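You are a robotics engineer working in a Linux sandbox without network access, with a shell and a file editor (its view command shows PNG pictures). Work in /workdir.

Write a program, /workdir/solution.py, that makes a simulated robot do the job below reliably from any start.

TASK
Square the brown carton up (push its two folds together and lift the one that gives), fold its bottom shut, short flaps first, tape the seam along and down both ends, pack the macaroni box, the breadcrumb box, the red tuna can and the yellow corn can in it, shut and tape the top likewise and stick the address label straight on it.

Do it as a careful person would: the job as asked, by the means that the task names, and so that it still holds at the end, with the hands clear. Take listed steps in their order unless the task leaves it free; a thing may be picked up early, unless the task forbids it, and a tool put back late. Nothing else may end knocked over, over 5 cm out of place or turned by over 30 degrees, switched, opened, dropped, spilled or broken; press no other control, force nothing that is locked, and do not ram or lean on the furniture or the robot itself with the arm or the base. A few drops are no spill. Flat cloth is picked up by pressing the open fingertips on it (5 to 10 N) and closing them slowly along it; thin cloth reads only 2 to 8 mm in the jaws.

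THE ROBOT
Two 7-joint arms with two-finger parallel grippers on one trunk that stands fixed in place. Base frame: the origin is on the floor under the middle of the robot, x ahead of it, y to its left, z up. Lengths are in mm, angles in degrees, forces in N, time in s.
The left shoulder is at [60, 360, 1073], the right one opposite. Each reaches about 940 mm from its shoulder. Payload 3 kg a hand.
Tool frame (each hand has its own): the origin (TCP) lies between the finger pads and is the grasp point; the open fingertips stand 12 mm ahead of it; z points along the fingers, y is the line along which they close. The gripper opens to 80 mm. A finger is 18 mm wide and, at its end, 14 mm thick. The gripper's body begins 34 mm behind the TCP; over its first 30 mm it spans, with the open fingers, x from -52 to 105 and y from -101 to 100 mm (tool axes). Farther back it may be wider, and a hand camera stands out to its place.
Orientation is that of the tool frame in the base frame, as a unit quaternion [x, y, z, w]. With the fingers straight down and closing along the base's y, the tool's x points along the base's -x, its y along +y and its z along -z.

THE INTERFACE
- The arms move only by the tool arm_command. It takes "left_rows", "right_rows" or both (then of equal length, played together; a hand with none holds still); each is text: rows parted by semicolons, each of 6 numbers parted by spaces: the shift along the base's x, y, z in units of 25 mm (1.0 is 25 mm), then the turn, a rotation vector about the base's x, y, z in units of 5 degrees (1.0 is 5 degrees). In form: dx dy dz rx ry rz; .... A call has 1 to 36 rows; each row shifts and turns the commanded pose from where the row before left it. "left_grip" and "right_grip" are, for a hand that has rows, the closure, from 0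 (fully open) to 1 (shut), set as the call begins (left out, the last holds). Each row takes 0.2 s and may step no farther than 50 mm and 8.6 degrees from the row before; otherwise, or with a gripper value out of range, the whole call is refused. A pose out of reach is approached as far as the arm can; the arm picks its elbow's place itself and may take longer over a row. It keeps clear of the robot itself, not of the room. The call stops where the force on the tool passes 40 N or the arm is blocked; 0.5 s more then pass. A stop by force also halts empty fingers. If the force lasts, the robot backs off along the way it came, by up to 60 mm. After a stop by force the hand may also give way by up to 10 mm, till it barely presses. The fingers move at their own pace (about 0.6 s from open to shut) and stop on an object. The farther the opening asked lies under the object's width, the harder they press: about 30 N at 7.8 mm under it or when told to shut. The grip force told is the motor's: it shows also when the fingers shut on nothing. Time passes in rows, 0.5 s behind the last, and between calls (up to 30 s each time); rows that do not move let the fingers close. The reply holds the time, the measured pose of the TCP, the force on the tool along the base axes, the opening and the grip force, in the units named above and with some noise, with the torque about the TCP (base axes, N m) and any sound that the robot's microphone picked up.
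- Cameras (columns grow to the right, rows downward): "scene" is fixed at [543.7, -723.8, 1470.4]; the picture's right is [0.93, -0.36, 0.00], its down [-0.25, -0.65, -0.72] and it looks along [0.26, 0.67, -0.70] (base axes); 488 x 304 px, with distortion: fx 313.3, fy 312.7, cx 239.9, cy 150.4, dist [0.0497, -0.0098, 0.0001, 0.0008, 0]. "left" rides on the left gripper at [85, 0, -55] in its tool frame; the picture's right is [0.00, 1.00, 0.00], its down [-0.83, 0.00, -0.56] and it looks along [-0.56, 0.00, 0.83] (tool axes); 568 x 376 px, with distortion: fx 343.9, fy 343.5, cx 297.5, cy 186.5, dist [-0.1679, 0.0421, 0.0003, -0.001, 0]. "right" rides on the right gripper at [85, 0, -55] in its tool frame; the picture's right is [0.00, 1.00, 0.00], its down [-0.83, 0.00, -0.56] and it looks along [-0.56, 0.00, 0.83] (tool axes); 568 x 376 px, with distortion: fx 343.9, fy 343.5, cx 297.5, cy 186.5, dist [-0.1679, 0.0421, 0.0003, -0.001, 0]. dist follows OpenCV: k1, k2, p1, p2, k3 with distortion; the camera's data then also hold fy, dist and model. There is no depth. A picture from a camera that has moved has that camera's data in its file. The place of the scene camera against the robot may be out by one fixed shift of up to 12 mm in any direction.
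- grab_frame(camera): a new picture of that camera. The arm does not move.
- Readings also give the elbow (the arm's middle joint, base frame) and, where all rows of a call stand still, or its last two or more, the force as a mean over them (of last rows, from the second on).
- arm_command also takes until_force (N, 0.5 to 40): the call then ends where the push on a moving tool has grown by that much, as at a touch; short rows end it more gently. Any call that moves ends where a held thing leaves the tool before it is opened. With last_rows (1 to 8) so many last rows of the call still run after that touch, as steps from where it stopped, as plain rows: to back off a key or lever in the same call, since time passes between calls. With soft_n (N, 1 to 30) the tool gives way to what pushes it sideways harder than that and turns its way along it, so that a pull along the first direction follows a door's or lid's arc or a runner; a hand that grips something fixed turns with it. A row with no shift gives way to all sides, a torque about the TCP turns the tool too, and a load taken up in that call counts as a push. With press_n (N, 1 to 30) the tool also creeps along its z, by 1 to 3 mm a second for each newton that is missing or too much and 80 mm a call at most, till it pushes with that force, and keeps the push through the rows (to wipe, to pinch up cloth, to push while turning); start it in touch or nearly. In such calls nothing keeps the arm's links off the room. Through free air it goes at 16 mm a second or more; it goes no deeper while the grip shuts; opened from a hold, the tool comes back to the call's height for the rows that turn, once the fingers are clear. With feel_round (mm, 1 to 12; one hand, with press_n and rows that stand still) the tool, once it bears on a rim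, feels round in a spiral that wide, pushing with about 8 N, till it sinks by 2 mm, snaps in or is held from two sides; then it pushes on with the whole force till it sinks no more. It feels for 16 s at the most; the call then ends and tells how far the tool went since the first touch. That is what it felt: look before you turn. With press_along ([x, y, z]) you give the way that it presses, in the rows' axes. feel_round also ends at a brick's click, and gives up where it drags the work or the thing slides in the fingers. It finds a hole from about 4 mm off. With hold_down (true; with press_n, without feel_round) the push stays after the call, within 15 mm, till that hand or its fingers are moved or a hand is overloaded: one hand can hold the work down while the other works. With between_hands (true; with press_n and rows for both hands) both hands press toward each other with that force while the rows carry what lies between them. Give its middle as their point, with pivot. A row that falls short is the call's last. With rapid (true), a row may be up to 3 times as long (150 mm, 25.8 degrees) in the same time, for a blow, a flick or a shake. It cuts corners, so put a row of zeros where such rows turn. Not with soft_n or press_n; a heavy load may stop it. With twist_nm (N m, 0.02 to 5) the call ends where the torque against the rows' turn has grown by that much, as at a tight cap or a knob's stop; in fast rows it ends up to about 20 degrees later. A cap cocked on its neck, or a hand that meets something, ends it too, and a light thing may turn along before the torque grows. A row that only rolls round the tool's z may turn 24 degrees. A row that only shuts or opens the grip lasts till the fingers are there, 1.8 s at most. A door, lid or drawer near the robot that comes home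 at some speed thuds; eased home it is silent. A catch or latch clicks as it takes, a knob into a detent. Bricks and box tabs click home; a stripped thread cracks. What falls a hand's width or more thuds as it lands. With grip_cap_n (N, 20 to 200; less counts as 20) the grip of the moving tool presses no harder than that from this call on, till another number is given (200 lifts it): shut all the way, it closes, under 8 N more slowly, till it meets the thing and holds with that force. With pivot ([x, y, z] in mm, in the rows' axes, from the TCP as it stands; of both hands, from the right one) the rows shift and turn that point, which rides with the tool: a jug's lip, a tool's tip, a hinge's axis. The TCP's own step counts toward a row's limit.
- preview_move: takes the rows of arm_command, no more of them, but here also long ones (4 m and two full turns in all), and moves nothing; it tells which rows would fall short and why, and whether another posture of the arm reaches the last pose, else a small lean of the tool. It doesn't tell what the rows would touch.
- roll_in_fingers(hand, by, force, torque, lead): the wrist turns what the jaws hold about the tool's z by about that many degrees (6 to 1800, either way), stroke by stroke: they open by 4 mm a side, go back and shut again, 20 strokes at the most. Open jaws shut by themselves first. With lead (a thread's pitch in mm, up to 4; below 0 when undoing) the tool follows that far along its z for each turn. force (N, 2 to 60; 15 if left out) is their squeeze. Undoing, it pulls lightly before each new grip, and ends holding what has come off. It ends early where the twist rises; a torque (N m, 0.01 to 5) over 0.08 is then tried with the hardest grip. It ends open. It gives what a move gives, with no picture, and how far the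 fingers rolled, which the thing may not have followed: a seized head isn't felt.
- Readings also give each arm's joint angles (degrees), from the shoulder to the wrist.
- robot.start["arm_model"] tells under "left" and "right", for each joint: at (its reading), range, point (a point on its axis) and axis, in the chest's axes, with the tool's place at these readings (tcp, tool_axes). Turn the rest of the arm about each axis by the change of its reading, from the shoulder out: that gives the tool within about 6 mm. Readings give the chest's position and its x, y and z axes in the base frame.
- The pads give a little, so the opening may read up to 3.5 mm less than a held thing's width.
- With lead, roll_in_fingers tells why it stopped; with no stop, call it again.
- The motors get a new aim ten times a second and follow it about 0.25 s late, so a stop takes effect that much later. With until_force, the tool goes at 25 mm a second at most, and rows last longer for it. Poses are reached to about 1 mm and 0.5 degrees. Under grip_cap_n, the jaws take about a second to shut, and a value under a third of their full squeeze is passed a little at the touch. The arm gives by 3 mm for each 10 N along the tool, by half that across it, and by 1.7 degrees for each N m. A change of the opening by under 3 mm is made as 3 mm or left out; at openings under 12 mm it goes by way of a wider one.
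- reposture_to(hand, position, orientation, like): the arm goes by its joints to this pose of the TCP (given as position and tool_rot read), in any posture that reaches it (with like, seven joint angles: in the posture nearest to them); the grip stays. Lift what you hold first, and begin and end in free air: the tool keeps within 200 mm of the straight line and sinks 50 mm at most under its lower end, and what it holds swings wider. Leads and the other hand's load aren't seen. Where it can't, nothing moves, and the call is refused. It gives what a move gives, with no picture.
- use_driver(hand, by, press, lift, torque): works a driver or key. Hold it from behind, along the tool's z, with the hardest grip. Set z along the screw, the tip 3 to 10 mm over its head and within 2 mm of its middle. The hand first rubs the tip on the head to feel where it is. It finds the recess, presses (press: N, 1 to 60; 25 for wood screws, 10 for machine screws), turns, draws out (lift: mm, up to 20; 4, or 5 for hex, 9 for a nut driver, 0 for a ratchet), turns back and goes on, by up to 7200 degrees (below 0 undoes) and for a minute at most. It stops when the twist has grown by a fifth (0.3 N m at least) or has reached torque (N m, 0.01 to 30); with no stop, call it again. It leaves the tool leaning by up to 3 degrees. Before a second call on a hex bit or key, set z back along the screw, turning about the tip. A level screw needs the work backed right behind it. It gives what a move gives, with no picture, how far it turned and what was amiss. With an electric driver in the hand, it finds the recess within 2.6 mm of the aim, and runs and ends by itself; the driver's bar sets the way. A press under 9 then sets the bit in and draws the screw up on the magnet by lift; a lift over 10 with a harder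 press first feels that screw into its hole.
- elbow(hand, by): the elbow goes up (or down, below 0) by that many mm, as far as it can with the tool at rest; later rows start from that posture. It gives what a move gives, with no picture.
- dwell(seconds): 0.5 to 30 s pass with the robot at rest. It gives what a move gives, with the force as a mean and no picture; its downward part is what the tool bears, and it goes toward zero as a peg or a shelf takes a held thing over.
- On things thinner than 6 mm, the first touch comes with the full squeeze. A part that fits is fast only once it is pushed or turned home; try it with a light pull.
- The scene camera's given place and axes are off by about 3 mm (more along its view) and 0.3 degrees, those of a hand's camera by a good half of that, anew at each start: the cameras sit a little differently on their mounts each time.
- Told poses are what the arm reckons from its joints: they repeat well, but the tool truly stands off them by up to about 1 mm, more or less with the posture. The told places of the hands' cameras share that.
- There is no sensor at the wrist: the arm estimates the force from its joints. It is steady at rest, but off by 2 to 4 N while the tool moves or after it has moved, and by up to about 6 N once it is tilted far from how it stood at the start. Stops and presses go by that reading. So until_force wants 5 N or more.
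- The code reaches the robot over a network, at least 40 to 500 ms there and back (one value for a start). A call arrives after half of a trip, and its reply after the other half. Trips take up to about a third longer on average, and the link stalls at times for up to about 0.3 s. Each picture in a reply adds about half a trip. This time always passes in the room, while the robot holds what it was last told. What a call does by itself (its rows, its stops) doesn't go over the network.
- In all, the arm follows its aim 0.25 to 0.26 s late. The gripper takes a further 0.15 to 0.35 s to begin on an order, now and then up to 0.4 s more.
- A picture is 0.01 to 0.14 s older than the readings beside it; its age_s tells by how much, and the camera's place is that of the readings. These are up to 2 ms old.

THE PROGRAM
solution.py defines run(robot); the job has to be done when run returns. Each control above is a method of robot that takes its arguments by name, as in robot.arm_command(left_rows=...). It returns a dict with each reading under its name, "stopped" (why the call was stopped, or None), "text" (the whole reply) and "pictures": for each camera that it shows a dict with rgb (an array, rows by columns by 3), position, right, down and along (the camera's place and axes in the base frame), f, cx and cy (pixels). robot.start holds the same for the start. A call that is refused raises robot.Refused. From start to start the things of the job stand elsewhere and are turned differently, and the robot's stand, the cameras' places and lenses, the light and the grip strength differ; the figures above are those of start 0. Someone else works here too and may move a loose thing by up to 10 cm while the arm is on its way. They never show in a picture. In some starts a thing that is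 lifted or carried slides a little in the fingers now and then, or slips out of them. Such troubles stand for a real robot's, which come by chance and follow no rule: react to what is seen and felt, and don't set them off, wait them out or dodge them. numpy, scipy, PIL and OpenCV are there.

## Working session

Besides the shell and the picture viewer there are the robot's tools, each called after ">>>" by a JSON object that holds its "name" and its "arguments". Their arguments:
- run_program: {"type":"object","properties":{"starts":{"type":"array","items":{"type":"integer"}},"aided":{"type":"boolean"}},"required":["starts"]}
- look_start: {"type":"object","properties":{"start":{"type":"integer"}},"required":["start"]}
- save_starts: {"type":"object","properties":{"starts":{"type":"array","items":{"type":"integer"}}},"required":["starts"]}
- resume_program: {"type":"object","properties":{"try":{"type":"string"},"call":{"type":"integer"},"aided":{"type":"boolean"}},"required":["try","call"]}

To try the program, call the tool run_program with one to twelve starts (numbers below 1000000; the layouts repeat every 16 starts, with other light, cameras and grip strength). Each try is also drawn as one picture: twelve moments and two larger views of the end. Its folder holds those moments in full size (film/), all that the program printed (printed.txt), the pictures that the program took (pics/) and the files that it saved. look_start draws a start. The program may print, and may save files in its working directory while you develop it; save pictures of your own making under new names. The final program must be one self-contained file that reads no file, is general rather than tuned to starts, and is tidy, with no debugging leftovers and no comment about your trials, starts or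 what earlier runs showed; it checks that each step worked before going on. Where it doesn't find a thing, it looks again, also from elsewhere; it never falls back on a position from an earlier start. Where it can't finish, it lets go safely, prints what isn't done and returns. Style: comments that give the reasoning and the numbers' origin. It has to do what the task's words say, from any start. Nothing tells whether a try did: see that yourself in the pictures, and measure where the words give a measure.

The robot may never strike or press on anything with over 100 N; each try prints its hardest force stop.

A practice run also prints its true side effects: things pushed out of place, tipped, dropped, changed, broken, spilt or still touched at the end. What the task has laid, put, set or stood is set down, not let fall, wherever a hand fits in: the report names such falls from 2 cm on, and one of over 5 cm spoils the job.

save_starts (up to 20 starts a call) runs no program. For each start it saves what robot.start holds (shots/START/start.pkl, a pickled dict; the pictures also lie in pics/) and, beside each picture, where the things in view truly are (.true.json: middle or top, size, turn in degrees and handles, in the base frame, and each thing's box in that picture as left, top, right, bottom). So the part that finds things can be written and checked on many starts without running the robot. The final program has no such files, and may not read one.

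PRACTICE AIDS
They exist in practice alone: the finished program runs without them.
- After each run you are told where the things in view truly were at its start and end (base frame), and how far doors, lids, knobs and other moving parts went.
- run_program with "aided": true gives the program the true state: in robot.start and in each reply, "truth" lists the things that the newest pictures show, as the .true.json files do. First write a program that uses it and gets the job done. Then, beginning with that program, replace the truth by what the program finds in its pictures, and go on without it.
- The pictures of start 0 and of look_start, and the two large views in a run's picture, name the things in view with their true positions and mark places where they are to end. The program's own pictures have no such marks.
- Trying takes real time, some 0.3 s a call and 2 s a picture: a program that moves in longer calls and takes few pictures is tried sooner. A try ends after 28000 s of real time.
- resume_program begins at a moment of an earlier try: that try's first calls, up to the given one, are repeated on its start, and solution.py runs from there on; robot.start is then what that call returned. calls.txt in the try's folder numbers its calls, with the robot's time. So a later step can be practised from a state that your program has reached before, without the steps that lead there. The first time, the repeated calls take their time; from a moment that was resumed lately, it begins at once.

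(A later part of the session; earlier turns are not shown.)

```bash
cd /workdir; for s in 102 106 103; do echo == $s; f=runs/063_start$s/log.txt; sed -n '/STEP 5/,/STEP 6/p' $f | sed 's/ T [-0-9. ]* g/ g/; s/ q [-0-9 ]*/ /; s/macaroni.*//; s/address[^;]*;//; s/breadc[^;]*;//' | cut -c1-230 | head -19; done
```

```text
== 102
STEP 5 shut the bottom
#122 t301 l spread_lo:1340 e1.1/0.4 669.3 4.4 1069.8 F -0.4 0.3 -1.9 g49.6 
#122 t301 r spread_lo:1340 e0.3/0.3 668.5 -271.5 1070.0 F 0.7 0.8 -0.1 g49.6 
#123 t304 l spread_lo:1341 e1.0/0.2 667.8 -77.0 998.2 F 0.3 0.5 -2.2 g49.6 
#123 t304 r spread_lo:1341 e1.3/0.3 668.1 -192.5 999.1 F 1.9 1.8 -1.0 g49.6 
#124 t308 l spread_lo:1342 e4.6/0.3 667.8 -14.5 969.1 F -1.2 -0.8 5.2 g49.6 
#124 t308 r spread_lo:1342 e4.5/0.3 668.9 -254.7 969.1 F 1.4 2.9 4.8 g49.6 
#126 t315 l spread_lo:1344 e0.9/0.2 667.6 -36.4 1060.3 F 0.2 0.3 -2.8 g49.6 
#126 t315 r spread_lo:1344 e0.9/0.3 668.0 -231.5 1060.8 F 1.5 -0.3 -1.1 g49.6 
#127 t317 l look_at_c:908 e1.0/0.3 532.8 10.4 1188.9 F -0.1 1.1 -2.3 g79.6 
#127 t317 r look_at_c:908 e0.5/0.2 533.4 -278.8 1188.7 F 1.4 1.3 -0.5 g79.6 
#128 pic left
   TRUTH  back W 92@[671, -57, 876]; back b -33;  brown carton [665, -211, 876] y0 t90; front b -34; front t 0; left W 88@[556, -134, 876]; left b 73; left t 0; 
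#129 pic right
   TRUTH  back W 92@[671, -57, 876]; back b -33;  brown carton [665, -211, 876] y0 t90; front b -34; front t 0; left W 88@[556, -134, 876]; left b 73; left t 0; 
SEE carton  [ 667.8 -137.   927. ] y0.4 [-34.6 -30.6  77.1  77.8   2.5] q0.93/0.98/414 ERR [-0.2 -3.   0. ] 0.4
#130 t324 l shut_long:1364 e0.6/0.3 621.1 46.8 999.2 F 1.2 0.1 -2.0 g79.6 
#130 t324 r shut_long:1364 e1.1/0.4 667.5 -138.9 1072.8 F 1.6 0.5 -0.4 g79.6 
#131 t326 l shut_long:1366 e0.3/0.4 621.7 9.5 963.1 F 1.4 0.5 -0.9 g79.6 
== 106
STEP 5 shut the bottom
#128 t294 l spread_lo:1340 e1.2/0.3 667.8 -39.3 1069.0 F 0.2 0.5 1.3 g50.0 
#128 t294 r spread_lo:1340 e0.2/0.2 668.2 -315.2 1070.0 F 0.9 -0.9 -0.7 g50.0 
#129 t296 l spread_lo:1341 e0.7/0.2 668.5 -120.1 998.6 F 1.4 -0.3 0.9 g50.0 
#129 t296 r spread_lo:1341 e0.6/0.2 667.9 -235.6 998.2 F 0.7 -0.3 -0.6 g50.0 
#130 t300 l spread_lo:1342 e4.2/0.3 668.4 -57.9 968.8 F -1.2 -3.4 7.7 g50.0 
#130 t300 r spread_lo:1342 e4.3/0.2 668.5 -297.8 968.9 F -0.2 0.9 6.2 g50.0 
#132 t306 l spread_lo:1344 e0.5/0.2 668.1 -80.1 1059.8 F 1.0 -0.7 0.3 g50.0 
#132 t306 r spread_lo:1344 e0.5/0.3 668.1 -275.6 1060.3 F 0.0 -0.8 -1.6 g50.0 
#133 t308 l look_at_c:908 e1.1/0.2 532.9 -32.5 1189.6 F 1.5 -0.9 0.3 g80.0 
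#133 t308 r look_at_c:908 e1.3/0.1 532.2 -322.8 1189.6 F 0.7 -1.0 -1.4 g80.0 
#134 pic left
   TRUTH  back W 92@[671, -101, 876]; back b -33;  brown carton [665, -255, 876] y0 t90; front b -33; front t 0; left W 88@[556, -178, 876]; left b 76; left t -0; 
#135 pic right
   TRUTH  back W 92@[671, -101, 876]; back b -33;  brown carton [665, -255, 876] y0 t90; front b -33; front t 0; left W 88@[556, -178, 876]; left b 76; left t -0; 
SEE carton  [ 667.4 -180.8  927. ] y0.3 [-35.7 -30.1  91.9  78.2   2.3] q0.94/0.99/412 ERR [-0.6 -2.8  0. ] 0.3
#136 t314 l shut_long:1364 e0.7/0.1 621.2 3.3 998.2 F 0.2 -0.7 -0.2 g80.0 
#136 t314 r shut_long:1364 e1.5/0.3 668.9 -182.9 1072.3 F 1.6 -0.5 -0.2 g80.0 
#137 t315 l shut_long:1366 e1.7/0.2 621.2 -34.6 964.9 F -1.2 0.7 0.4 g80.0 
== 103
STEP 5 shut the bottom
#117 t286 l spread_lo:1340 e0.3/0.2 668.2 -40.4 1070.3 F -1.9 -1.3 0.0 g50.0 
#117 t286 r spread_lo:1340 e1.1/0.4 667.4 -315.1 1070.6 F 0.5 -1.5 1.3 g49.5 
#118 t288 l spread_lo:1341 e1.0/0.2 668.0 -121.5 997.8 F -1.1 -1.9 0.1 g50.0 
#118 t288 r spread_lo:1341 e0.7/0.2 668.3 -236.0 997.8 F 0.8 -1.1 0.7 g49.5 
#119 t292 l spread_lo:1342 e3.7/0.3 667.6 -59.2 968.1 F -0.6 -4.2 5.8 g50.2 
#119 t292 r spread_lo:1342 e3.1/0.1 668.0 -298.8 967.7 F -0.7 1.2 7.2 g49.5 
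#121 t298 l spread_lo:1344 e0.8/0.1 668.7 -80.9 1060.3 F -0.6 0.9 -1.4 g50.0 
#121 t298 r spread_lo:1344 e0.9/0.2 667.6 -277.0 1060.0 F 0.2 0.0 0.3 g49.5 
#122 t301 l look_at_c:908 e1.2/0.3 532.2 -34.2 1189.1 F -1.4 0.8 -0.1 g80.1 
#122 t301 r look_at_c:908 e1.0/0.4 532.0 -323.1 1189.2 F 0.5 0.0 1.5 g79.6 
#123 pic left
   TRUTH  back W 92@[671, -102, 876]; back b -34;  brown carton [665, -256, 876] y0 t90; front b -35; front t 1; left W 88@[556, -179, 876]; left b 74; left t -0; 
#124 pic right
   TRUTH  back W 92@[671, -102, 876]; back b -34;  brown carton [665, -256, 876] y0 t90; front b -35; front t 1; left W 88@[556, -179, 876]; left b 74; left t -0; 
SEE carton  [ 667.  -180.6  927. ] y-0.0 [-35.  -31.7  79.   77.    2.6] q0.92/0.97/412 ERR [-1.  -1.6  0. ] -0.0
#125 t307 l shut_long:1364 e1.1/0.6 622.9 4.3 999.1 F -1.1 -2.1 -1.4 g80.1 
#125 t307 r shut_long:1364 e1.8/0.5 668.7 -183.8 1072.2 F -0.8 0.3 1.2 g79.6 
#126 t308 l shut_long:1366 e0.8/0.2 621.3 -33.6 963.1 F -2.4 -0.9 -1.4 g80.1 
```

```bash
cd /workdir; for s in 102 106 103 100 108 109 110 111 107; do echo == $s; f=runs/063_start$s/log.txt; sed -n '/STEP 5/,/STEP 6/p' $f | grep -E "SEE|shut_long" | sed 's/ T [-0-9. ]* g/ g/; s/ q [-0-9 ]*/ /; s/.*ERR/ERR/' | cut -c1-100 | sed -n '1p;6,8p'; done; ls runs/063_start102/film
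```

```text
== 102
ERR [-0.2 -3.   0. ] 0.4
#132 t328 r shut_long:1367 e0.8/0.3 667.9 -139.8 929.7 F 1.4 1.2 3.1 g79.9 
#133 t333 l shut_long:1368 e3.7/0.2 622.4 -90.4 978.8 F -1.1 3.6 4.1 g79.6 
#134 t335 r shut_long:1369 e0.2/0.4 667.7 -158.6 1062.1 F 1.3 1.6 0.5 g79.6 
== 106
ERR [-0.6 -2.8  0. ] 0.3
#138 t317 r shut_long:1367 e0.5/0.5 667.4 -182.9 929.3 F 2.7 -2.1 3.7 g80.0 
#139 t322 l shut_long:1368 e4.5/0.5 622.1 -134.5 979.7 F -1.5 4.4 6.2 g80.0 
#140 t324 r shut_long:1369 e0.3/0.3 667.3 -202.3 1062.1 F 2.1 -1.1 -0.2 g80.0 
== 103
ERR [-1.  -1.6  0. ] -0.0
#127 t310 r shut_long:1367 e0.8/0.4 667.3 -183.4 929.7 F -0.2 -0.3 5.2 g79.7 
#128 t315 l shut_long:1368 e3.2/0.3 622.0 -133.9 978.4 F -1.3 1.2 5.5 g80.1 
#129 t318 r shut_long:1369 e0.8/0.4 666.3 -202.3 1061.7 F 1.0 -0.4 -0.2 g79.6 
== 100
ERR [-2.5  0.5  0. ] -0.1
#128 t310 r shut_long:1367 e1.0/0.3 664.5 -194.2 929.8 F -0.8 -2.1 4.2 g80.1 
#129 t315 l shut_long:1368 e3.5/0.5 619.0 -146.0 978.6 F 0.1 1.3 2.6 g79.8 
#130 t317 r shut_long:1369 e0.8/0.2 664.5 -213.6 1062.8 F -0.6 -2.1 0.2 g79.8 
== 108
ERR [-0.3 -0.9  0. ] 0.1
#133 t323 r shut_long:1367 e1.4/0.2 670.0 -180.1 930.3 F -1.6 -1.6 5.2 g79.9 
#134 t328 l shut_long:1368 e4.0/0.2 625.0 -130.3 979.1 F 2.3 5.6 4.9 g79.9 
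#135 t330 r shut_long:1369 e1.6/0.3 668.9 -199.2 1062.8 F -0.5 -0.7 -1.4 g79.9 
== 109
ERR [-0.3 -1.2  0. ] -0.1
#125 t301 r shut_long:1367 e1.1/0.2 667.8 -178.4 930.0 F 0.7 -1.3 3.0 g80.0 
#126 t306 l shut_long:1368 e3.5/0.5 622.6 -130.8 978.7 F 0.0 4.5 8.3 g79.5 
#127 t308 r shut_long:1369 e1.9/0.1 666.9 -197.3 1063.0 F -0.3 0.6 -2.5 g79.8 
== 110
ERR [-0.1  0.1  0. ] 0.2
#115 t271 r shut_long:1367 e0.8/0.3 670.3 -180.3 929.5 F 2.1 -1.3 2.6 g80.0 
#116 t276 l shut_long:1368 e3.1/0.4 625.1 -130.0 978.2 F -1.0 1.0 7.6 g79.8 
#117 t278 r shut_long:1369 e0.6/0.2 669.8 -199.4 1062.2 F 1.5 -2.1 -0.6 g80.0 
== 111
ERR [-0.6  1.   0. ] -0.4
#167 t350 r shut_long:1367 e1.1/0.2 671.3 -177.4 930.0 F -1.5 0.0 0.8 g79.7 
#168 t355 l shut_long:1368 e3.1/0.3 627.1 -127.8 978.3 F -0.2 4.5 0.7 g79.9 
#169 t357 r shut_long:1369 e1.4/0.4 670.6 -197.0 1062.8 F -2.7 0.1 -1.3 g79.7 
== 107
ERR [-0.4 -1.4  0. ] -0.0
#94 t240 r shut_long:1367 e0.6/0.4 666.6 -132.6 929.3 F -3.4 0.7 4.3 g80.0 
#95 t245 l shut_long:1368 e3.6/0.5 621.9 -83.1 978.7 F -2.5 2.4 4.8 g80.0 
#96 t247 r shut_long:1369 e0.4/0.3 666.4 -151.4 1061.8 F -3.2 0.9 0.4 g80.0 
00_0s.png
01_18s.png
02_37s.png
03_54s.png
04_76s.png
05_105s.png
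06_144s.png
07_175s.png
08_217s.png
09_269s.png
10_317s.png
11_346s.png
```

View /workdir/runs/063_start102/film.png

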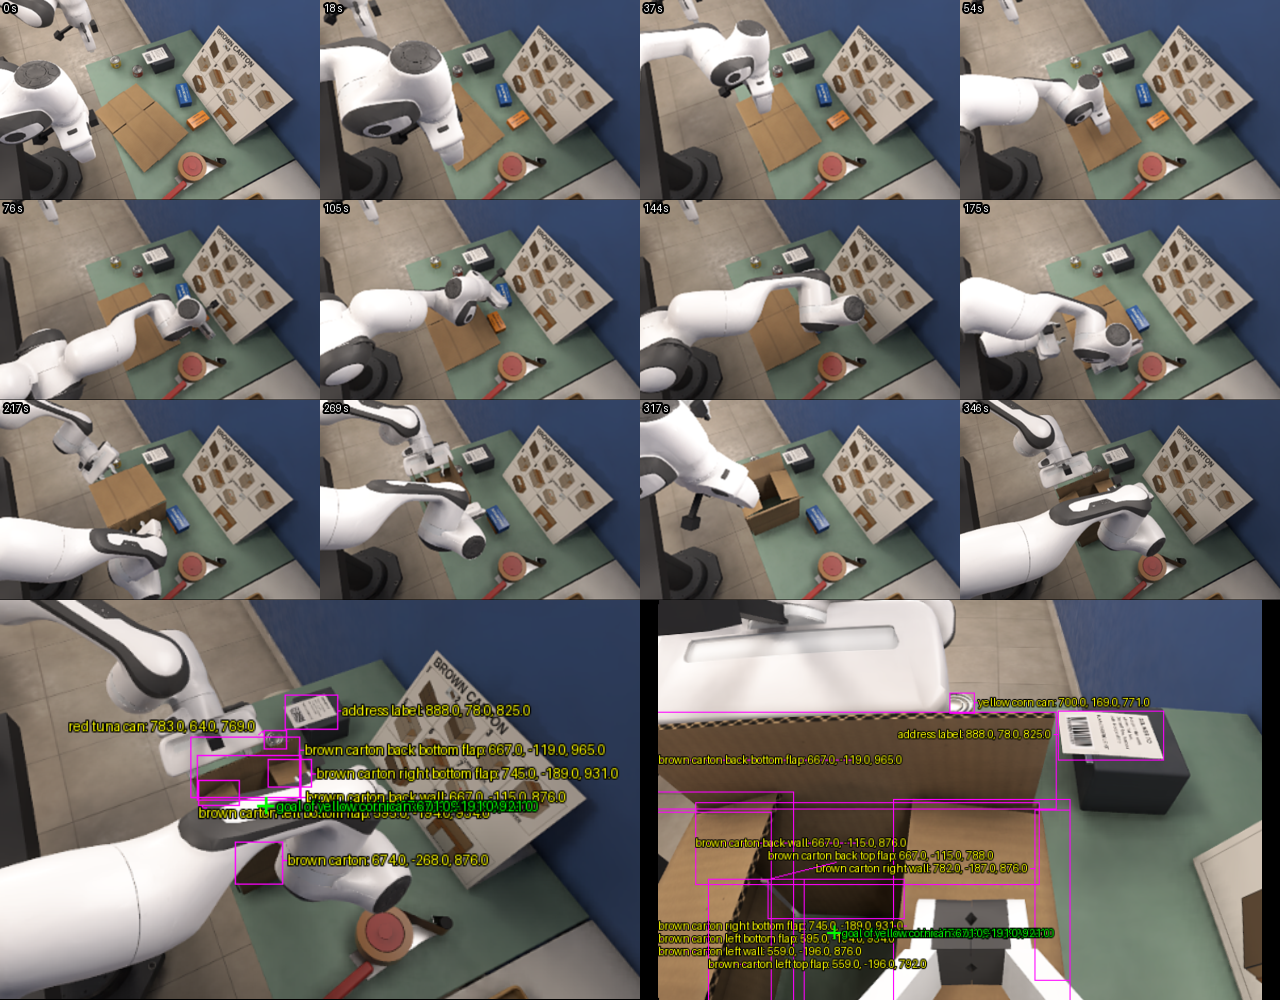

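```bash
cd /workdir && wc -l src/*.py && cat src/j_job.py | sed -n 1,300p
```

```text
  320 src/a_base.py
   79 src/b_model.py
  217 src/c_sight.py
  158 src/d_find.py
  918 src/j_job.py
   12 src/z_main.py
 1704 total
# How the goods are held for packing: the hand, its lean, the fingertips' depth under the top and distance
# from the middle, and how much the hand swerves to the left as it leaves.
HOLDS = {MACARONI: (R, 33, 12, 15, 0), BREADCRUMBS: (R, 33, 11, 22, 0), TUNA: (L, 28, 12, 0, 0.5), CORN: (L, 10, 12, 0, 0.5)}
# How the tape gun is held: how far ahead of the handle's middle, and the hand's lean.
GUN_GRIP, GUN_LEAN = 56, -18


def from_side(frame, hand, x, out, up, pitch, edge=-1, yaw=0):
    """The hand comes from its own side, camera on top, with the fingers pitch degrees under the level.
    out is counted from the frame toward that side."""
    return frame.tip((x, SIDE[hand] * out, up), yaw - 90 * SIDE[hand], 90 - pitch, edge=edge)


def away(pose, by, aside):
    """On the way back from a grasp: along the fingers, and a share of that to the left."""
    return shifted(backed(pose, by), aside * by * Y)


def on_handle(gun, up=0, lean=GUN_LEAN):
    """On the tape gun's handle, near the heavy roll. A weak grip would let the gun droop until the handle's
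    end meets the camera, so the hand leans that far from the start."""
    return gun.point(GUN_GRIP, 0, up), leaning(gun.yaw + 180, lean)


class Job:
    """The steps of the job, and what is known of the table."""

    def __init__(self, robot):
        self.hands, self.eyes = Hands(robot), Eyes()
        self.things = {}            # Blocks by name: the goods, and what else a hand has to keep off
        self.set_out = {}           # where goods have been set down to wait
        self.near_edge = self.left_edge = None
        self.flat = None            # the middle of the flat carton
        self.fold = None            # where its left fold is to lie for squaring
        self.work = None            # where the carton is worked on from then on: the middle of its foot
        self.carton = None          # the squared carton: the middle of its rim, x along the seam
        self.label = None
        self.gun = None             # where it lies, if that is known
        self.gun_home = None        # where the gun was taken from, before any slip

    def steps(self):
        return [('make room for the carton', self.make_room),
                ('square the carton up', self.square_up),
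                ('stand it bottom up', self.upend),
                ('fold the short bottom flaps', self.crease_short_flaps),
                ('turn its seam toward the robot', self.swing_round),
                ('shut the bottom', self.shut_bottom),
                ('tape the bottom', self.tape),
                ('stand it upright', self.stand_upright),
                ('open its top wide', self.open_top),
                ('pack the macaroni box', self.pack_macaroni),
                ('pack the breadcrumb box', self.pack_breadcrumbs),
                ('pack the tuna can', self.pack_tuna),
                ('pack the corn can', self.pack_corn),
                ('shut the top', self.shut_top),
                ('tape the top', self.tape),
                ('stick the label on', self.stick_label)]

    # Looking

    def look(self, hand):
        return self.eyes.view(self.hands.call('grab_frame', camera=hand)['pictures'][hand], hand, self.hands)

    def view(self, hand, target, along, tilt, distance):
        """The pose from which the hand's camera looks at the target, along an azimuth and tilted from
        straight down, or more if the arm needs that. The camera is set at 34 degrees to the fingers."""
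        for tilt in range(tilt, tilt + 25, 6):
            rot = leaning(along + 180, 34 - tilt)
            pose = target - distance * (heading(along) * sind(tilt) - Z * cosd(tilt)) - rot @ CAMERA, rot
            if self.hands.reaches(hand, pose):
                break
        return pose

    def safe_height(self):
        """Over the goods, the gun and the feeder, and over the carton's flaps once it stands."""
        return (self.carton.origin[2] if self.carton else TABLE) + 150

    def from_above(self, see, *known, which=(L, R)):
        """What see makes of pictures from high over the table, taken from more places until it is sure."""
        views = []
        places = [{L: (500, 90), R: (590, -380)}, {L: (620, 0), R: (500, -520)}, {L: (560, 280), R: (650, -430)}]
        for place in places:
            self.hands.travel({h: (vec(*place[h], 1130), leaning(180)) for h in which}, self.safe_height(),
                              gaps={h: 80 for h in which})
            views += [self.look(h) for h in which]
            try:
                return see(views, *known)
            except NotSeen:
                if place is places[-1]:
                    raise

    def close_in(self, hand, see, known, hover):
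        """Take the hand to hover(place) and look from there, since someone may have moved the thing while
        the hand was on its way. Gives the thing's place."""
        for _ in range(4):
            self.hands.travel({hand: hover(known)}, self.safe_height(), gaps={hand: 80})
            try:
                seen = see([self.look(hand)], known)
                if np.linalg.norm(seen.origin - known.origin) < 12:
                    return seen
                known = seen
            except NotSeen:
                known = self.from_above(see, known, which=[hand])
        raise Trouble('what the hand went for would not stay in its place')

    def take_stock(self, views):
        """Find all that lies on the table beside the flat carton."""
        if not self.work:
            self.near_edge, self.left_edge = see_table(views)
        self.set_flat(see_flat(views, self.flat))
        for name in SIZES:
            hidden = name == BREADCRUMBS and self.things[MACARONI].origin[2] > TABLE + 10
            if not hidden:
                self.things[name] = see_goods(views, name, self.things.get(name))
        self.gun, self.label = see_gun(views, self.gun), see_label(views, self.label)
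        self.things['gun'] = Block(self.gun.moved(93, -15, -29), (310, 60, 58))
        self.things['tape roll'] = Block(self.gun.moved(126, 26, -29), (110, 110, 58), cylinder=True)
        self.things['feeder'] = Block(self.label.moved(72, 0, -75), (145, 120, 76))

    def set_flat(self, flat):
        self.flat = flat
        self.things['flat'] = Block(flat, (2 * FLAP + WALL, LENGTH + WIDTH, 12))

    def look_at_carton(self, which=(L, R), along=45):
        target = self.carton.point(10, 0, -45)
        self.hands.travel({h: self.view(h, target, -along * SIDE[h], 40, 460) for h in which},
                          self.carton.origin[2] + 170, gaps={h: 80 for h in which})
        for hand in which:
            self.hands.unwind(hand)
        return [self.look(h) for h in which]

    def check_carton(self, long_flaps, short_flaps, which=(L, R), sides=(45, 30, 60)):
        """Measure where the carton stands, and make sure that its flaps stand at about these angles."""
        for along in sides:
            views = self.look_at_carton(which, along)
            try:
                self.carton = see_carton(views, self.carton, long_flaps, short_flaps)
                return views
            except NotSeen:
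                if along == sides[-1]:
                    raise

    def park(self, hand):
        middle = self.work.origin[1] if self.work else -100
        return vec(520, middle + 340 * SIDE[hand], 1100), leaning(180)

    def travel_alone(self, hand, pose, gap=80):
        """One hand goes to work while the other gets out of its way."""
        other = L if hand == R else R
        self.hands.travel({hand: pose, other: self.park(other)}, self.safe_height(), gaps={hand: gap})

    def let_go(self):
        """Put back what a hand still holds, and take both hands up out of the way."""
        hands = self.hands
        hands.settle((L, R))
        for hand in (R, L):
            with suppress(Trouble, hands.robot.Refused):
                if hand in hands.holds:
                    width, pose = hands.holds[hand]
                    hands.put(hand, pose, self.safe_height(), width + 14)
            with suppress(Trouble, hands.robot.Refused):
                hands.grip(hand, max(hands.gap(hand), 20))
                hands.meets(hand, backed(hands.aim[hand], 30))
            with suppress(Trouble, hands.robot.Refused):
                hands.travel({hand: self.park(hand)}, self.safe_height())

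    # Moving the goods

    def clearance(self, points, but, also=()):
        return min(thing.distance(points) for thing in [*also, *(t for name, t in self.things.items() if name not in but)])

    def fits(self, hand, pose, gap, but, aside=0, also=()):
        """Whether the hand gets down to this pose and away again, with a few mm to spare."""
        for p in (pose, away(pose, 30, aside), away(pose, 90, aside), shifted(away(pose, 90, aside), 50 * Z)):
            points = hand_points(p, gap)
            if points[:, 2].min() < TABLE + 2 or self.clearance(points, but, also) < 3:
                return False
        return all(self.hands.reaches(hand, shifted(p, 3 * unit(pose[0] - SHOULDER[hand])))
                   for p in (pose, away(pose, 90, aside)))

    def still_there(self, hand, name):
        """Take a close look, since someone may have moved the thing while the hand was on its way."""
        thing = self.things[name]
        with suppress(NotSeen):
            seen = see_goods([self.look(hand)], name, thing)
            if np.linalg.norm(seen.origin - thing.origin) < 8 and abs(seen.turned_from(thing)) < 8:
                self.things[name] = seen
                return True
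        self.things[name] = self.from_above(see_goods, name, thing)
        return False

    def pick(self, hand, name, choose, aside=0):
        """Take a thing, or tell that there is no way to. choose() gives the grasp for where it lies now, as
        Block.grasp takes it."""
        hands = self.hands
        for _ in range(6):
            thing, grasp = self.things[name], choose()
            if not grasp:
                return False
            self.travel_alone(hand, away(thing.grasp(*grasp), 90, aside))
            if not self.still_there(hand, name):
                continue
            pose = self.things[name].grasp(grasp[0] + self.things[name].turned_from(thing), *grasp[1:])
            hands.move(hand, away(pose, 35, aside), gap=thing.size[1] + 16)
            if hands.take_hold(hand, pose, thing.size[1]):
                with suppress(Slipped):
                    hands.move(hand, shifted(pose, 8 * Z), shifted(away(pose, 80, aside), 8 * Z), step=20)
                    return True
            hands.move(hand, hands.aim[hand], away(pose, 90, aside), gap=thing.size[1] + 16)
        raise Trouble('could not take hold of the ' + name)

    def shift_goods(self, hand, name, spots):
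        """Move a thing to the first of these places that the hand can take it to."""
        hands, gap, depth = self.hands, SIZES[name][1] + 16, SIZES[name][2] / 2 - 1
        plan = []

        def cameras(thing):
            return (90, 105, 75, 120, 60, 150, 30, 180, 0, -30, 210) if thing.cylinder else (thing.yaw, thing.yaw + 180)

        def grasps(thing):
            """Leaning, rolling and gripping a box's near end all add to the reach, but rolled pads lie askew."""
            far = [(45, 0)] if thing.cylinder else [(35, -18), (45, -18), (45, 20 - thing.size[0] / 2)]
            for roll in (0,) if thing.cylinder else (0, -5, 5, -10, 10, -15, 15):
                for (lean, along), camera in product([(0, 0), (12, 0), (24, 0), (35, 0)] + far, cameras(thing)):
                    yield camera, lean, roll, depth, along

        def gets_down(pose):
            return self.fits(hand, pose, gap, [name]) and all(
                self.clearance(hand_points(shifted(pose, up * Z), gap), [name]) > 3 for up in (40, 80, 120))

        def choose():
            thing = self.things[name]
            for grasp in grasps(thing):
                if self.fits(hand, thing.grasp(*grasp), gap, [name]):
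                    for goal in map(thing.at, spots):
                        for pose in (goal.grasp(camera, *grasp[1:]) for camera in cameras(goal)):
                            if gets_down(pose):
                                plan[:] = goal, pose
                                return grasp

        self.set_out.pop(name, None)
        for _ in range(5):
            if not self.pick(hand, name, choose):
                self.slide_goods(hand, name, spots)
            else:
                try:
                    hands.put(hand, plan[1], self.safe_height(), gap - 2)
                    self.things[name] = self.set_out[name] = plan[0]
                    hands.move(hand, backed(hands.aim[hand], 70), step=25)
                except Slipped:
                    self.things[name] = self.from_above(see_goods, name)
            if self.waits(name):
                return
        raise Trouble('found no way to move the ' + name)

    def waits(self, name):
        return name in self.set_out and np.linalg.norm(self.things[name].origin - self.set_out[name].origin) < 8

    def slide_goods(self, to_hand, name, spots):
        """Slide a thing that can't be gripped, with the fingertips on its top: it holds to them better than
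        to the table. A can goes straight to one of the spots if it can; else the thing goes toward a shoulder
        and into the open. Leaning by 45 degrees, the hand reaches farthest. A box is touched beyond its
        middle if possible, so that it doesn't tip over its near edge."""
        hands, thing = self.hands, self.things[name]

        def on_top(beyond, hand, along, swerve, lean, by=0, up=0):
            reach = Frame(thing.point(along, 0, 0) + by, azimuth(thing.origin - SHOULDER[hand]) + swerve)
            return reach.tip((beyond, 0, thing.size[2] + up), 0, lean, edge=-1)

        def room(by):
            outline = thing.outline() + by
            return min(self.clearance(outline, [name]), outline[:, 0].min() - self.near_edge + 8,
                       self.left_edge - outline[:, 1].max() + 8)

        moves = [heading(a) * length for a in range(0, 360, 15) for length in (20, 35, 50, 65)]
        moves.sort(key=lambda by: np.linalg.norm(thing.origin + by - SHOULDER[to_hand]) - min(room(by), 25))
        straight = [spot.origin - thing.origin for spot in spots if thing.distance(spot.origin[None]) < 80]
        moves = [by for by in (straight if thing.cylinder else []) + moves if min(room(0.6 * by), room(by)) > 8]
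        beyond, along = ([0], [0]) if thing.cylinder else ((8, 2, -4), (0, -20, 20))
        touches = product(beyond, (to_hand, L if to_hand == R else R), along, (0, -20, 20, -40, 40, -60), (45, 35, 20, 8))
        ways = ((touch, by) for touch in touches if self.fits(touch[1], on_top(*touch), 0, [name])
                for by in moves[:20] if self.fits(touch[1], on_top(*touch, by), 0, [name]))
        touch, by = next(ways, (None, None))
        if touch is None:
            raise Trouble('the %s is out of reach' % name)
        hand = touch[1]
        self.travel_alone(hand, backed(on_top(*touch), 90))
        if self.still_there(hand, name):
            goal, thing = thing.at(Frame(thing.origin + by, thing.yaw)), self.things[name]
            by = goal.origin - thing.origin
            # Aimed this much too low, the arm presses with about 13 N; it is softer far out, where the boxes
            # lie. A lighter press or a faster pull lets the fingertips slip.
            low = -7 if thing.cylinder else -11
            hands.move(hand, on_top(*touch, 0, 12), gap=0)
            hands.move(hand, on_top(*touch, 0, low), step=6)
            hands.move(hand, on_top(*touch, by, low), step=2)
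            self.things[name] = goal
            if thing.cylinder and any(np.allclose(spot.origin, goal.origin) for spot in spots):
                self.set_out[name] = goal
            hands.move(hand, on_top(*touch, by, 20), backed(on_top(*touch, by, 20), 70), step=25)
```

```bash
cd /workdir && sed -n 300,620p src/j_job.py
```

```text
            hands.move(hand, on_top(*touch, by, 20), backed(on_top(*touch, by, 20), 70), step=25)
            hands.grip(hand, 80)
            self.still_there(hand, name)

    def make_room(self):
        """Bring the flat carton to where both hands reach all round it, and the goods to where they can
        still be taken once the carton stands in front of them. A fresh look decides each move."""
        self.from_above(self.take_stock)
        if not self.work:
            self.choose_places()
        # Behind the right end of the flat carton there is room for one box only, so they are stacked.
        stack = [self.work.moved(160, y, 0, 90) for y in (-145, -155, -165)]
        for _ in range(14):
            can = self.can_to_move()
            beside = [self.things[name] for name in BOXES if self.things[name].origin[0] < stack[0].origin[0] - 10]
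            left = min([self.fold.origin[1]] + [box.outline()[:, 1].min() - 10 for box in beside if box.origin[1] > self.flat.origin[1]])
            goal = Frame((self.work.origin[0], left - 185, TABLE))
            lower, upper = (self.things[name] for name in BOXES)
            if can:
                self.shift_goods(L, *can)
            elif np.linalg.norm(self.flat.origin - goal.origin) > 6 or abs(self.flat.yaw) > 2.5:
                self.slide_flat(goal)
            elif np.linalg.norm(lower.origin - stack[1].origin) > 20:
                self.shift_goods(R, BREADCRUMBS, stack)
            elif upper.origin[2] < TABLE + 10:
                self.shift_goods(R, MACARONI, [lower.moved(0, 0, lower.size[2])])
            else:
                return
            self.from_above(self.take_stock)
        raise Trouble('the things would not stay in their places')

    def choose_places(self):
        """The carton stays as far right as it lies, away from the feeder, with its flaps ending just over the
        table's edge, where a hand can get low."""
        x, roll = self.near_edge + 120, self.things['tape roll'].outline()[:, 1].max()
        fold = max(self.flat.origin[1] + 185, -160)         # the left hand reaches no farther
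        # At first the right hand needs 45 mm between the flat carton, 370 mm wide, and the tape roll.
        self.fold = Frame((x, max(fold, roll + 415), TABLE))
        # Later the left hand has to reach down into the carton, and the cans need table beside it.
        self.work = Frame((x, max(max(fold, roll + 370) - LENGTH / 2, min(-175, self.left_edge - 230)), TABLE))

    def can_to_move(self):
        """A can that has to move, and places for it. One that has no good place yet may wait for its turn,
        unless it is in the way; then the other one has to give up its place."""
        cans = sorted(CANS, key=lambda name: -self.things[name].origin[1])
        strays = [name for name in cans if not (self.waits(name) or self.stands_well(name, self.things[name], 0))]
        urgent = any(self.in_the_way(self.things[name], 0) for name in strays)
        for name in strays + [name for name in cans if urgent and name not in strays]:
            spots = self.good_spots(name)
            if spots:
                return name, spots
        if urgent:
            raise Trouble('there is no room for the cans')

    def in_the_way(self, can, spare):
        """Of the wall that swings over the left fold in squaring, or of the hand that pushes there."""
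        x, y, _ = can.origin - self.work.origin
        return (x < 170 and y < LENGTH / 2 + 80 + spare or
                can.distance(hand_points(self.fold.tip((-8, 0, 1), 90, -1.5, edge=-1), 48)) < 4 + spare / 2)

    def stands_well(self, name, thing, spare):
        """Whether a thing can stay where it is until it is taken for packing."""
        if not self.carton and self.in_the_way(thing, spare):
            return False
        rim = self.carton or self.work.moved(0, 0, UPRIGHT_RIM - TABLE)
        return bool(self.packing_grasp(name, thing, rim, 6 + spare))

    def good_spots(self, name):
        """Free places for a thing to wait in, the best first: beside the carton, on the side of its hand.
        Only the tuna can is low enough to stand under the left hand's camera, so it leaves the table's front
        to the corn."""
        thing, side = self.things[name], SIDE[HOLDS[name][0]]
        best = vec(self.near_edge + (38 if name == CORN else 128), self.work.origin[1] + side * 240, TABLE)
        ys = np.arange(self.left_edge - 32, self.work.origin[1] - 300, -10)
        grid = [Frame((x, y, TABLE), 90) for x in self.near_edge + np.arange(38, 300, 15) for y in ys
                if side * (y - self.work.origin[1]) > 150]
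        grid.sort(key=lambda spot: np.linalg.norm((spot.origin - best) * (1, 2, 0)))
        free = (spot for spot in grid if self.clearance(thing.at(spot).outline(), [name, 'flat']) > 30)
        return list(islice((spot for spot in free if self.stands_well(name, thing.at(spot), 6)), 8))

    def slide_flat(self, goal):
        """Slide and turn the flat carton by two fingertips on its middle."""
        hands, flat = self.hands, self.flat
        self.travel_alone(R, self.view(R, flat.point(25, 0, 0), 0, 25, 370))
        flat = see_flat([self.look(R)], flat)
        hands.travel({R: flat.tip((0, 0, 30), 180)}, TABLE + 100)
        if hands.meets(R, flat.tip((0, 0, 0), 180), force=6):
            press = hands.aim[R][0][2] - 12 - TABLE - 5
            pulled = Frame((goal.origin[0], flat.origin[1], TABLE))
            hands.move(R, *(f.tip((0, 0, press), 180) for f in (flat, pulled, goal)), step=15, swing=3)
            self.set_flat(goal)
        hands.shift(R, 30 * Z)

    # Setting the carton up

    def square_up(self):
        """Push the folds together and lift the right one, which gives; then bend the carton well past
        square, since the creases spring back by a third."""
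        for _ in range(3):
            if self.lift_fold():
                break
            self.make_room()
        else:
            raise Trouble('the fold would not rise')
        del self.things['flat']
        for seconds in (10, 20, 30):
            self.bend_past_square(seconds)
            self.carton = self.fold.moved(2, -111, WIDTH + 2 * CARD)
            with suppress(NotSeen):
                self.carton = see_tube(self.look_at_carton(), self.carton)
                if abs(self.carton.shear) < 6:
                    return
                self.fold = self.carton.moved(-2, 111 + WIDTH / 2 * sind(self.carton.shear), -WIDTH - 2 * CARD)
        raise Trouble('it would not stay square')

    def on_right_fold(self, angle, push=0, lower=0):
        """The right fold swings round the far end of the lower long wall. The fingers touch it this much
        above their tips; past square, the tips lie on the short wall, as far from the fold."""
        radius = WIDTH - lower * (angle > 90)
        out, up = -radius * cosd(angle), radius * sind(angle) - lower * (angle <= 90)
        return self.fold.tip((0, out - LENGTH + push, 3.8 + up), 90, edge=1)

    def lift_fold(self):
        """Open the flat carton to 60 degrees between both hands, and tell whether it came along."""
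        hands, right = self.hands, self.on_right_fold
        self.fold = self.flat.moved(0, 185, 0)

        def left(push, up=0):
            return self.fold.tip((-8, -push, 1.1 + up), 90, -1.5, edge=-1)

        hands.travel({L: left(-7, 60), R: right(2, -7, -60)}, TABLE + 150, gaps={L: 48, R: 48})
        hands.follow({L: [left(-7, 4)], R: [right(2, -7, -4)]})
        # 14 mm too far on each side, the arms press with 25 N, enough for the fingertips to lift by.
        hands.follow({L: [left(-7), left(14)], R: [right(2, -7), right(2, 14)]}, step=4)
        angles = [*range(4, 25, 2), *range(27, 61, 3)]
        pushes = np.interp(angles, [8, 25, 40], [14, 3, 0])
        hands.follow({L: [left(push) for push in pushes], R: [right(*a) for a in zip(angles, pushes)]}, step=10)
        # Its springing back holds the right hand 5 mm off its aim.
        if np.linalg.norm(hands.pose(R)[0] - hands.aim[R][0]) < 2.8:
            hands.follow({h: [shifted(hands.aim[h], 50 * Z)] for h in (L, R)})
            return False
        # The right hand now passes over the tape roll, so the carton can go back toward it.
        self.fold = self.fold.moved(0, min(0, self.work.origin[1] + LENGTH / 2 - self.fold.origin[1]), 0)
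        hands.follow({L: [left(0)], R: [right(60)]}, step=6)
        hands.wait(3)
        hands.move(R, *(right(angle, -7) for angle in range(54, 10, -6)))
        return True

    def bend_past_square(self, seconds):
        """The carton stays ajar by about 20 degrees. The left fingers go in from the table's edge and hold
        the lowest flap down, while the right ones push the short wall on until it stops, at 135 degrees."""
        hands, right = self.hands, self.on_right_fold

        def pin(x, up):
            return self.fold.tip((x, -WIDTH, up), 180, -60, edge=1)

        hands.travel({L: pin(-156, 7.5), R: right(14, -8, 10)}, self.safe_height(), gaps={L: 60, R: 48})
        hands.move(L, pin(-112, 6.5), step=10)
        hands.move(L, pin(-112, -2.5), step=3)
        hands.move(R, *(right(angle, 0, 15) for angle in range(18, 139, 6)), step=20)
        hands.wait(seconds)
        hands.move(R, *(right(angle, -5, 15) for angle in range(132, 55, -8)))
        hands.move(L, pin(-112, 6.5), pin(-165, 7.5), step=20)

    def quarter_turn(self, start, half, grip, roll, goal):
        """Clamp the carton between the fingertips of both hands and tip it forward by 90 degrees.

        start and goal lie under its middle, half is half its size, grip is (x, z) from its middle and
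        roll is the hands' turn at the start, chosen so that they stay over the things on the table.
        """
        hands = self.hands

        def poses(angle, out, lift=0):
            share = angle / 90
            foot = Frame(start.origin + share * (goal.origin - start.origin), start.yaw * (1 - share))
            middle = foot.point(0, 0, lift + half[0] * sind(angle) + half[2] * cosd(angle))
            both = {}
            for h in (L, R):
                rot = foot.rot @ turn(Y, angle + roll) @ leaning(-90 * SIDE[h], 65)
                touch = middle + foot.rot @ turn(Y, angle) @ vec(grip[0], SIDE[h] * (half[1] + out), grip[1])
                both[h] = touch - 12 * rot[:, 2] - 9 * rot[:, 0], rot
            return both

        def follow(*stages, **options):
            hands.follow({h: [poses(*stage)[h] for stage in stages] for h in (L, R)}, **options)

        hands.travel(poses(0, 16), TABLE + 260, gaps={L: 36, R: 36})
        # Aimed 4 mm into the carton, each hand presses with about 6 N; it weighs 1 N.
        follow((0, -4), step=5)
        follow(*((angle, -4, 15) for angle in range(0, 91, 6)), step=20)
        follow((90, -4), step=5)
        follow((90, 14), (90, 14, 45), (90, 40, 70), step=15)
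        hands.travel({h: (hands.aim[h][0], leaning(-90 * SIDE[h], 65)) for h in (L, R)}, TABLE + 120)

    def upend(self):
        goal = self.work.moved(-18, 0, 0)
        self.quarter_turn(self.carton.moved(0, 0, -WIDTH - 2 * CARD),
                          (FLAP + WALL / 2 + 1, LENGTH / 2 + CARD, WIDTH / 2 + CARD), (-24, 42), -40, goal)
        self.carton = goal.moved(0, 0, UPENDED_RIM - TABLE, -90)

    def crease_short_flaps(self):
        """Fold both short flaps in at once, so that the light carton isn't pushed away, and hold them
        past shut until the creases have set. The hands' bodies stay outside the upright long flaps."""
        self.check_carton(0, 0)
        hands, hinges = self.hands, self.carton.moved(0, 0, -CARD, 90)

        def poses(inward, up, pitch):
            return {h: from_side(hinges, h, 0, LENGTH / 2 - inward, up, pitch) for h in (L, R)}

        def follow(*stages, **options):
            hands.follow({h: [poses(*stage)[h] for stage in stages] for h in (L, R)}, **options)

        hands.travel(poses(-40, 45, 22), TABLE + 300, gaps={L: 50, R: 50})
        follow((-15, 45, 22))
        follow((-4, 45, 22), (12, 44, 22), (24, 38, 22), (26, 20, 25), (24, 4, 28), (21, -9, 32), (19, -12, 35),
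               (17, -17, 40), step=6)
        hands.wait(20)
        follow((20, 30, 30), (-30, 50, 30), step=15)

    def drag_carton(self, goal, long_flaps, short_flaps):
        """Slide and turn the standing carton by its right long flap, until it is seen at the goal."""
        hands = self.hands

        def pinch(frame):
            out, up = on_flap(angle, 41, 2)
            return frame.tip((0, -WIDTH / 2 - out, up), 180, 0, angle)

        for _ in range(4):
            self.check_carton(long_flaps, short_flaps)
            start = self.carton
            if abs(start.yaw - goal.yaw) < 5 and np.linalg.norm(start.origin - goal.origin) < 15:
                return
            angle = start.right_flap if long_flaps else 0
            self.travel_alone(R, backed(pinch(start), 60), gap=30)
            hands.move(R, pinch(start))
            if hands.grip(R, 0) > 1:
                way = map(Frame, np.linspace(start.origin, goal.origin, 16), np.linspace(start.yaw, goal.yaw, 16))
                hands.move(R, *map(pinch, way))
                self.carton = goal
            hands.grip(R, 30)
            hands.move(R, backed(hands.aim[R], 60))
        raise Trouble('the carton did not follow the hand')

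    def swing_round(self):
        """The hands can then come at both long flaps from the sides, and the gun can run along the seam
        toward the robot."""
        self.drag_carton(self.work.moved(0, 0, UPENDED_RIM - TABLE), 0, 77)

    def spread_long_flaps(self, angle):
        """Bend both long flaps outward, out of the hands' way; a good half of the angle stays."""
        hands = self.hands

        def poses(out, up):
            return {h: self.carton.tip((0, SIDE[h] * (WIDTH / 2 + out), up), 90 * SIDE[h], -8, edge=1) for h in (L, R)}

        def follow(*stages, **options):
            hands.follow({h: [poses(*stage)[h] for stage in stages] for h in (L, R)}, **options)

        hands.travel(poses(70, 130), self.carton.origin[2] + 140, gaps={L: 50, R: 50})
        follow((-10, 100), (-10, 58))
        follow(*(on_flap(-a, 58, 0) for a in np.linspace(5, angle, 8)), step=8)
        hands.wait(3)
        follow(*(on_flap(-a, 58, -6) for a in (60, 40, 20)), (30, 120))

    def shut_bottom(self):
        self.spread_long_flaps(65)
        self.check_carton(-33, 77)
        self.shut_long_flaps(-42)

    def on_long_flap(self, hand, angle, off=CARD):
        """On the outer face of the hand's own long flap, the left hand nearer the robot. The fingertips don't
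        slide on card, so they follow the flap's arc; the hand steepens as it sinks, and then bears with its
        lower edge."""
        pitch = np.interp(angle, [45, 85], [15, 36])
        edge = 1 if angle < pitch else -1
        out, up = on_flap(angle, 61 + 9 * edge, off)
        return from_side(self.carton, hand, -45 if hand == L else 70, WIDTH / 2 + out, up, pitch, edge)

    def shut_long_flaps(self, spread):
        """Fold the long flaps over the short ones. The left hand is left holding both down."""
        hands, carton, push = self.hands, self.carton, self.on_long_flap
        # The open right fingers keep both short flaps down until the left long flap is over them.
        hands.travel({L: from_side(carton, L, -45, 175, 60, 15), R: from_side(carton, R, 0, 3, 130, 55)},
                     self.safe_height(), gaps={L: 80, R: 80})
        hands.follow({L: [push(L, spread, 15)], R: [from_side(carton, R, 0, 3, 55, 55)]})
        hands.move(R, from_side(carton, R, 0, 3, -13, 55), step=10)
        hands.move(L, *(push(L, angle) for angle in range(spread + 2, 53, 5)), step=8)
        hands.move(R, from_side(carton, R, 0, 12, 40, 55), from_side(carton, R, 0, 22, 120, 55), step=20)
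        hands.move(L, *(push(L, angle) for angle in range(55, 101, 5)), step=8)
        hands.move(R, from_side(carton, R, 70, 170, 130, 30), push(R, spread, 15), gap=0)
        hands.move(R, *(push(R, angle) for angle in [*range(spread + 2, 95, 5), 95]), step=10)
        hands.move(L, *(push(L, angle) for angle in range(90, 44, -9)), push(L, 45, 25), step=15)
        self.hold_shut()

    def shut_again(self):
        """Creased long flaps spring back to about 50 degrees when they are let go untaped."""
        hands, push = self.hands, self.on_long_flap
        hands.travel({L: push(L, 45, 25), R: push(R, 40, 15)}, self.safe_height(), gaps={L: 80, R: 0})
        hands.move(R, *(push(R, angle) for angle in range(40, 96, 5)), step=10)
        self.hold_shut()

    def across_seam(self, angle, up=0):
        """The left hand at the near end, one finger on each long flap once its own has come down to 90."""
        out, high = on_flap(angle, 55)
        return from_side(self.carton, L, -70, WIDTH / 2 + out - 20, high + up, 40, yaw=40)

    def hold_shut(self):
        """The left hand takes over from the right one. Aimed 12 mm too low, it presses with about 18 N and
        so holds the carton still."""
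        hands, carton, hold = self.hands, self.carton, self.across_seam
        hands.move(L, hold(45, 30), gap=62)
        hands.move(L, *(hold(angle) for angle in range(45, 91, 5)), hold(90, -12), step=8)
        hands.move(R, from_side(carton, R, 70, 26, 30, 36), from_side(carton, R, 70, 120, 80, 30), step=20)

    # Taping

    def tape(self):
        """Tape the seam that the left hand holds shut, and again if the strip doesn't show all along."""
        hands, self.gun_home = self.hands, None
        for _ in range(3):
            # Seen square-on, the two ends show best where they are.
```

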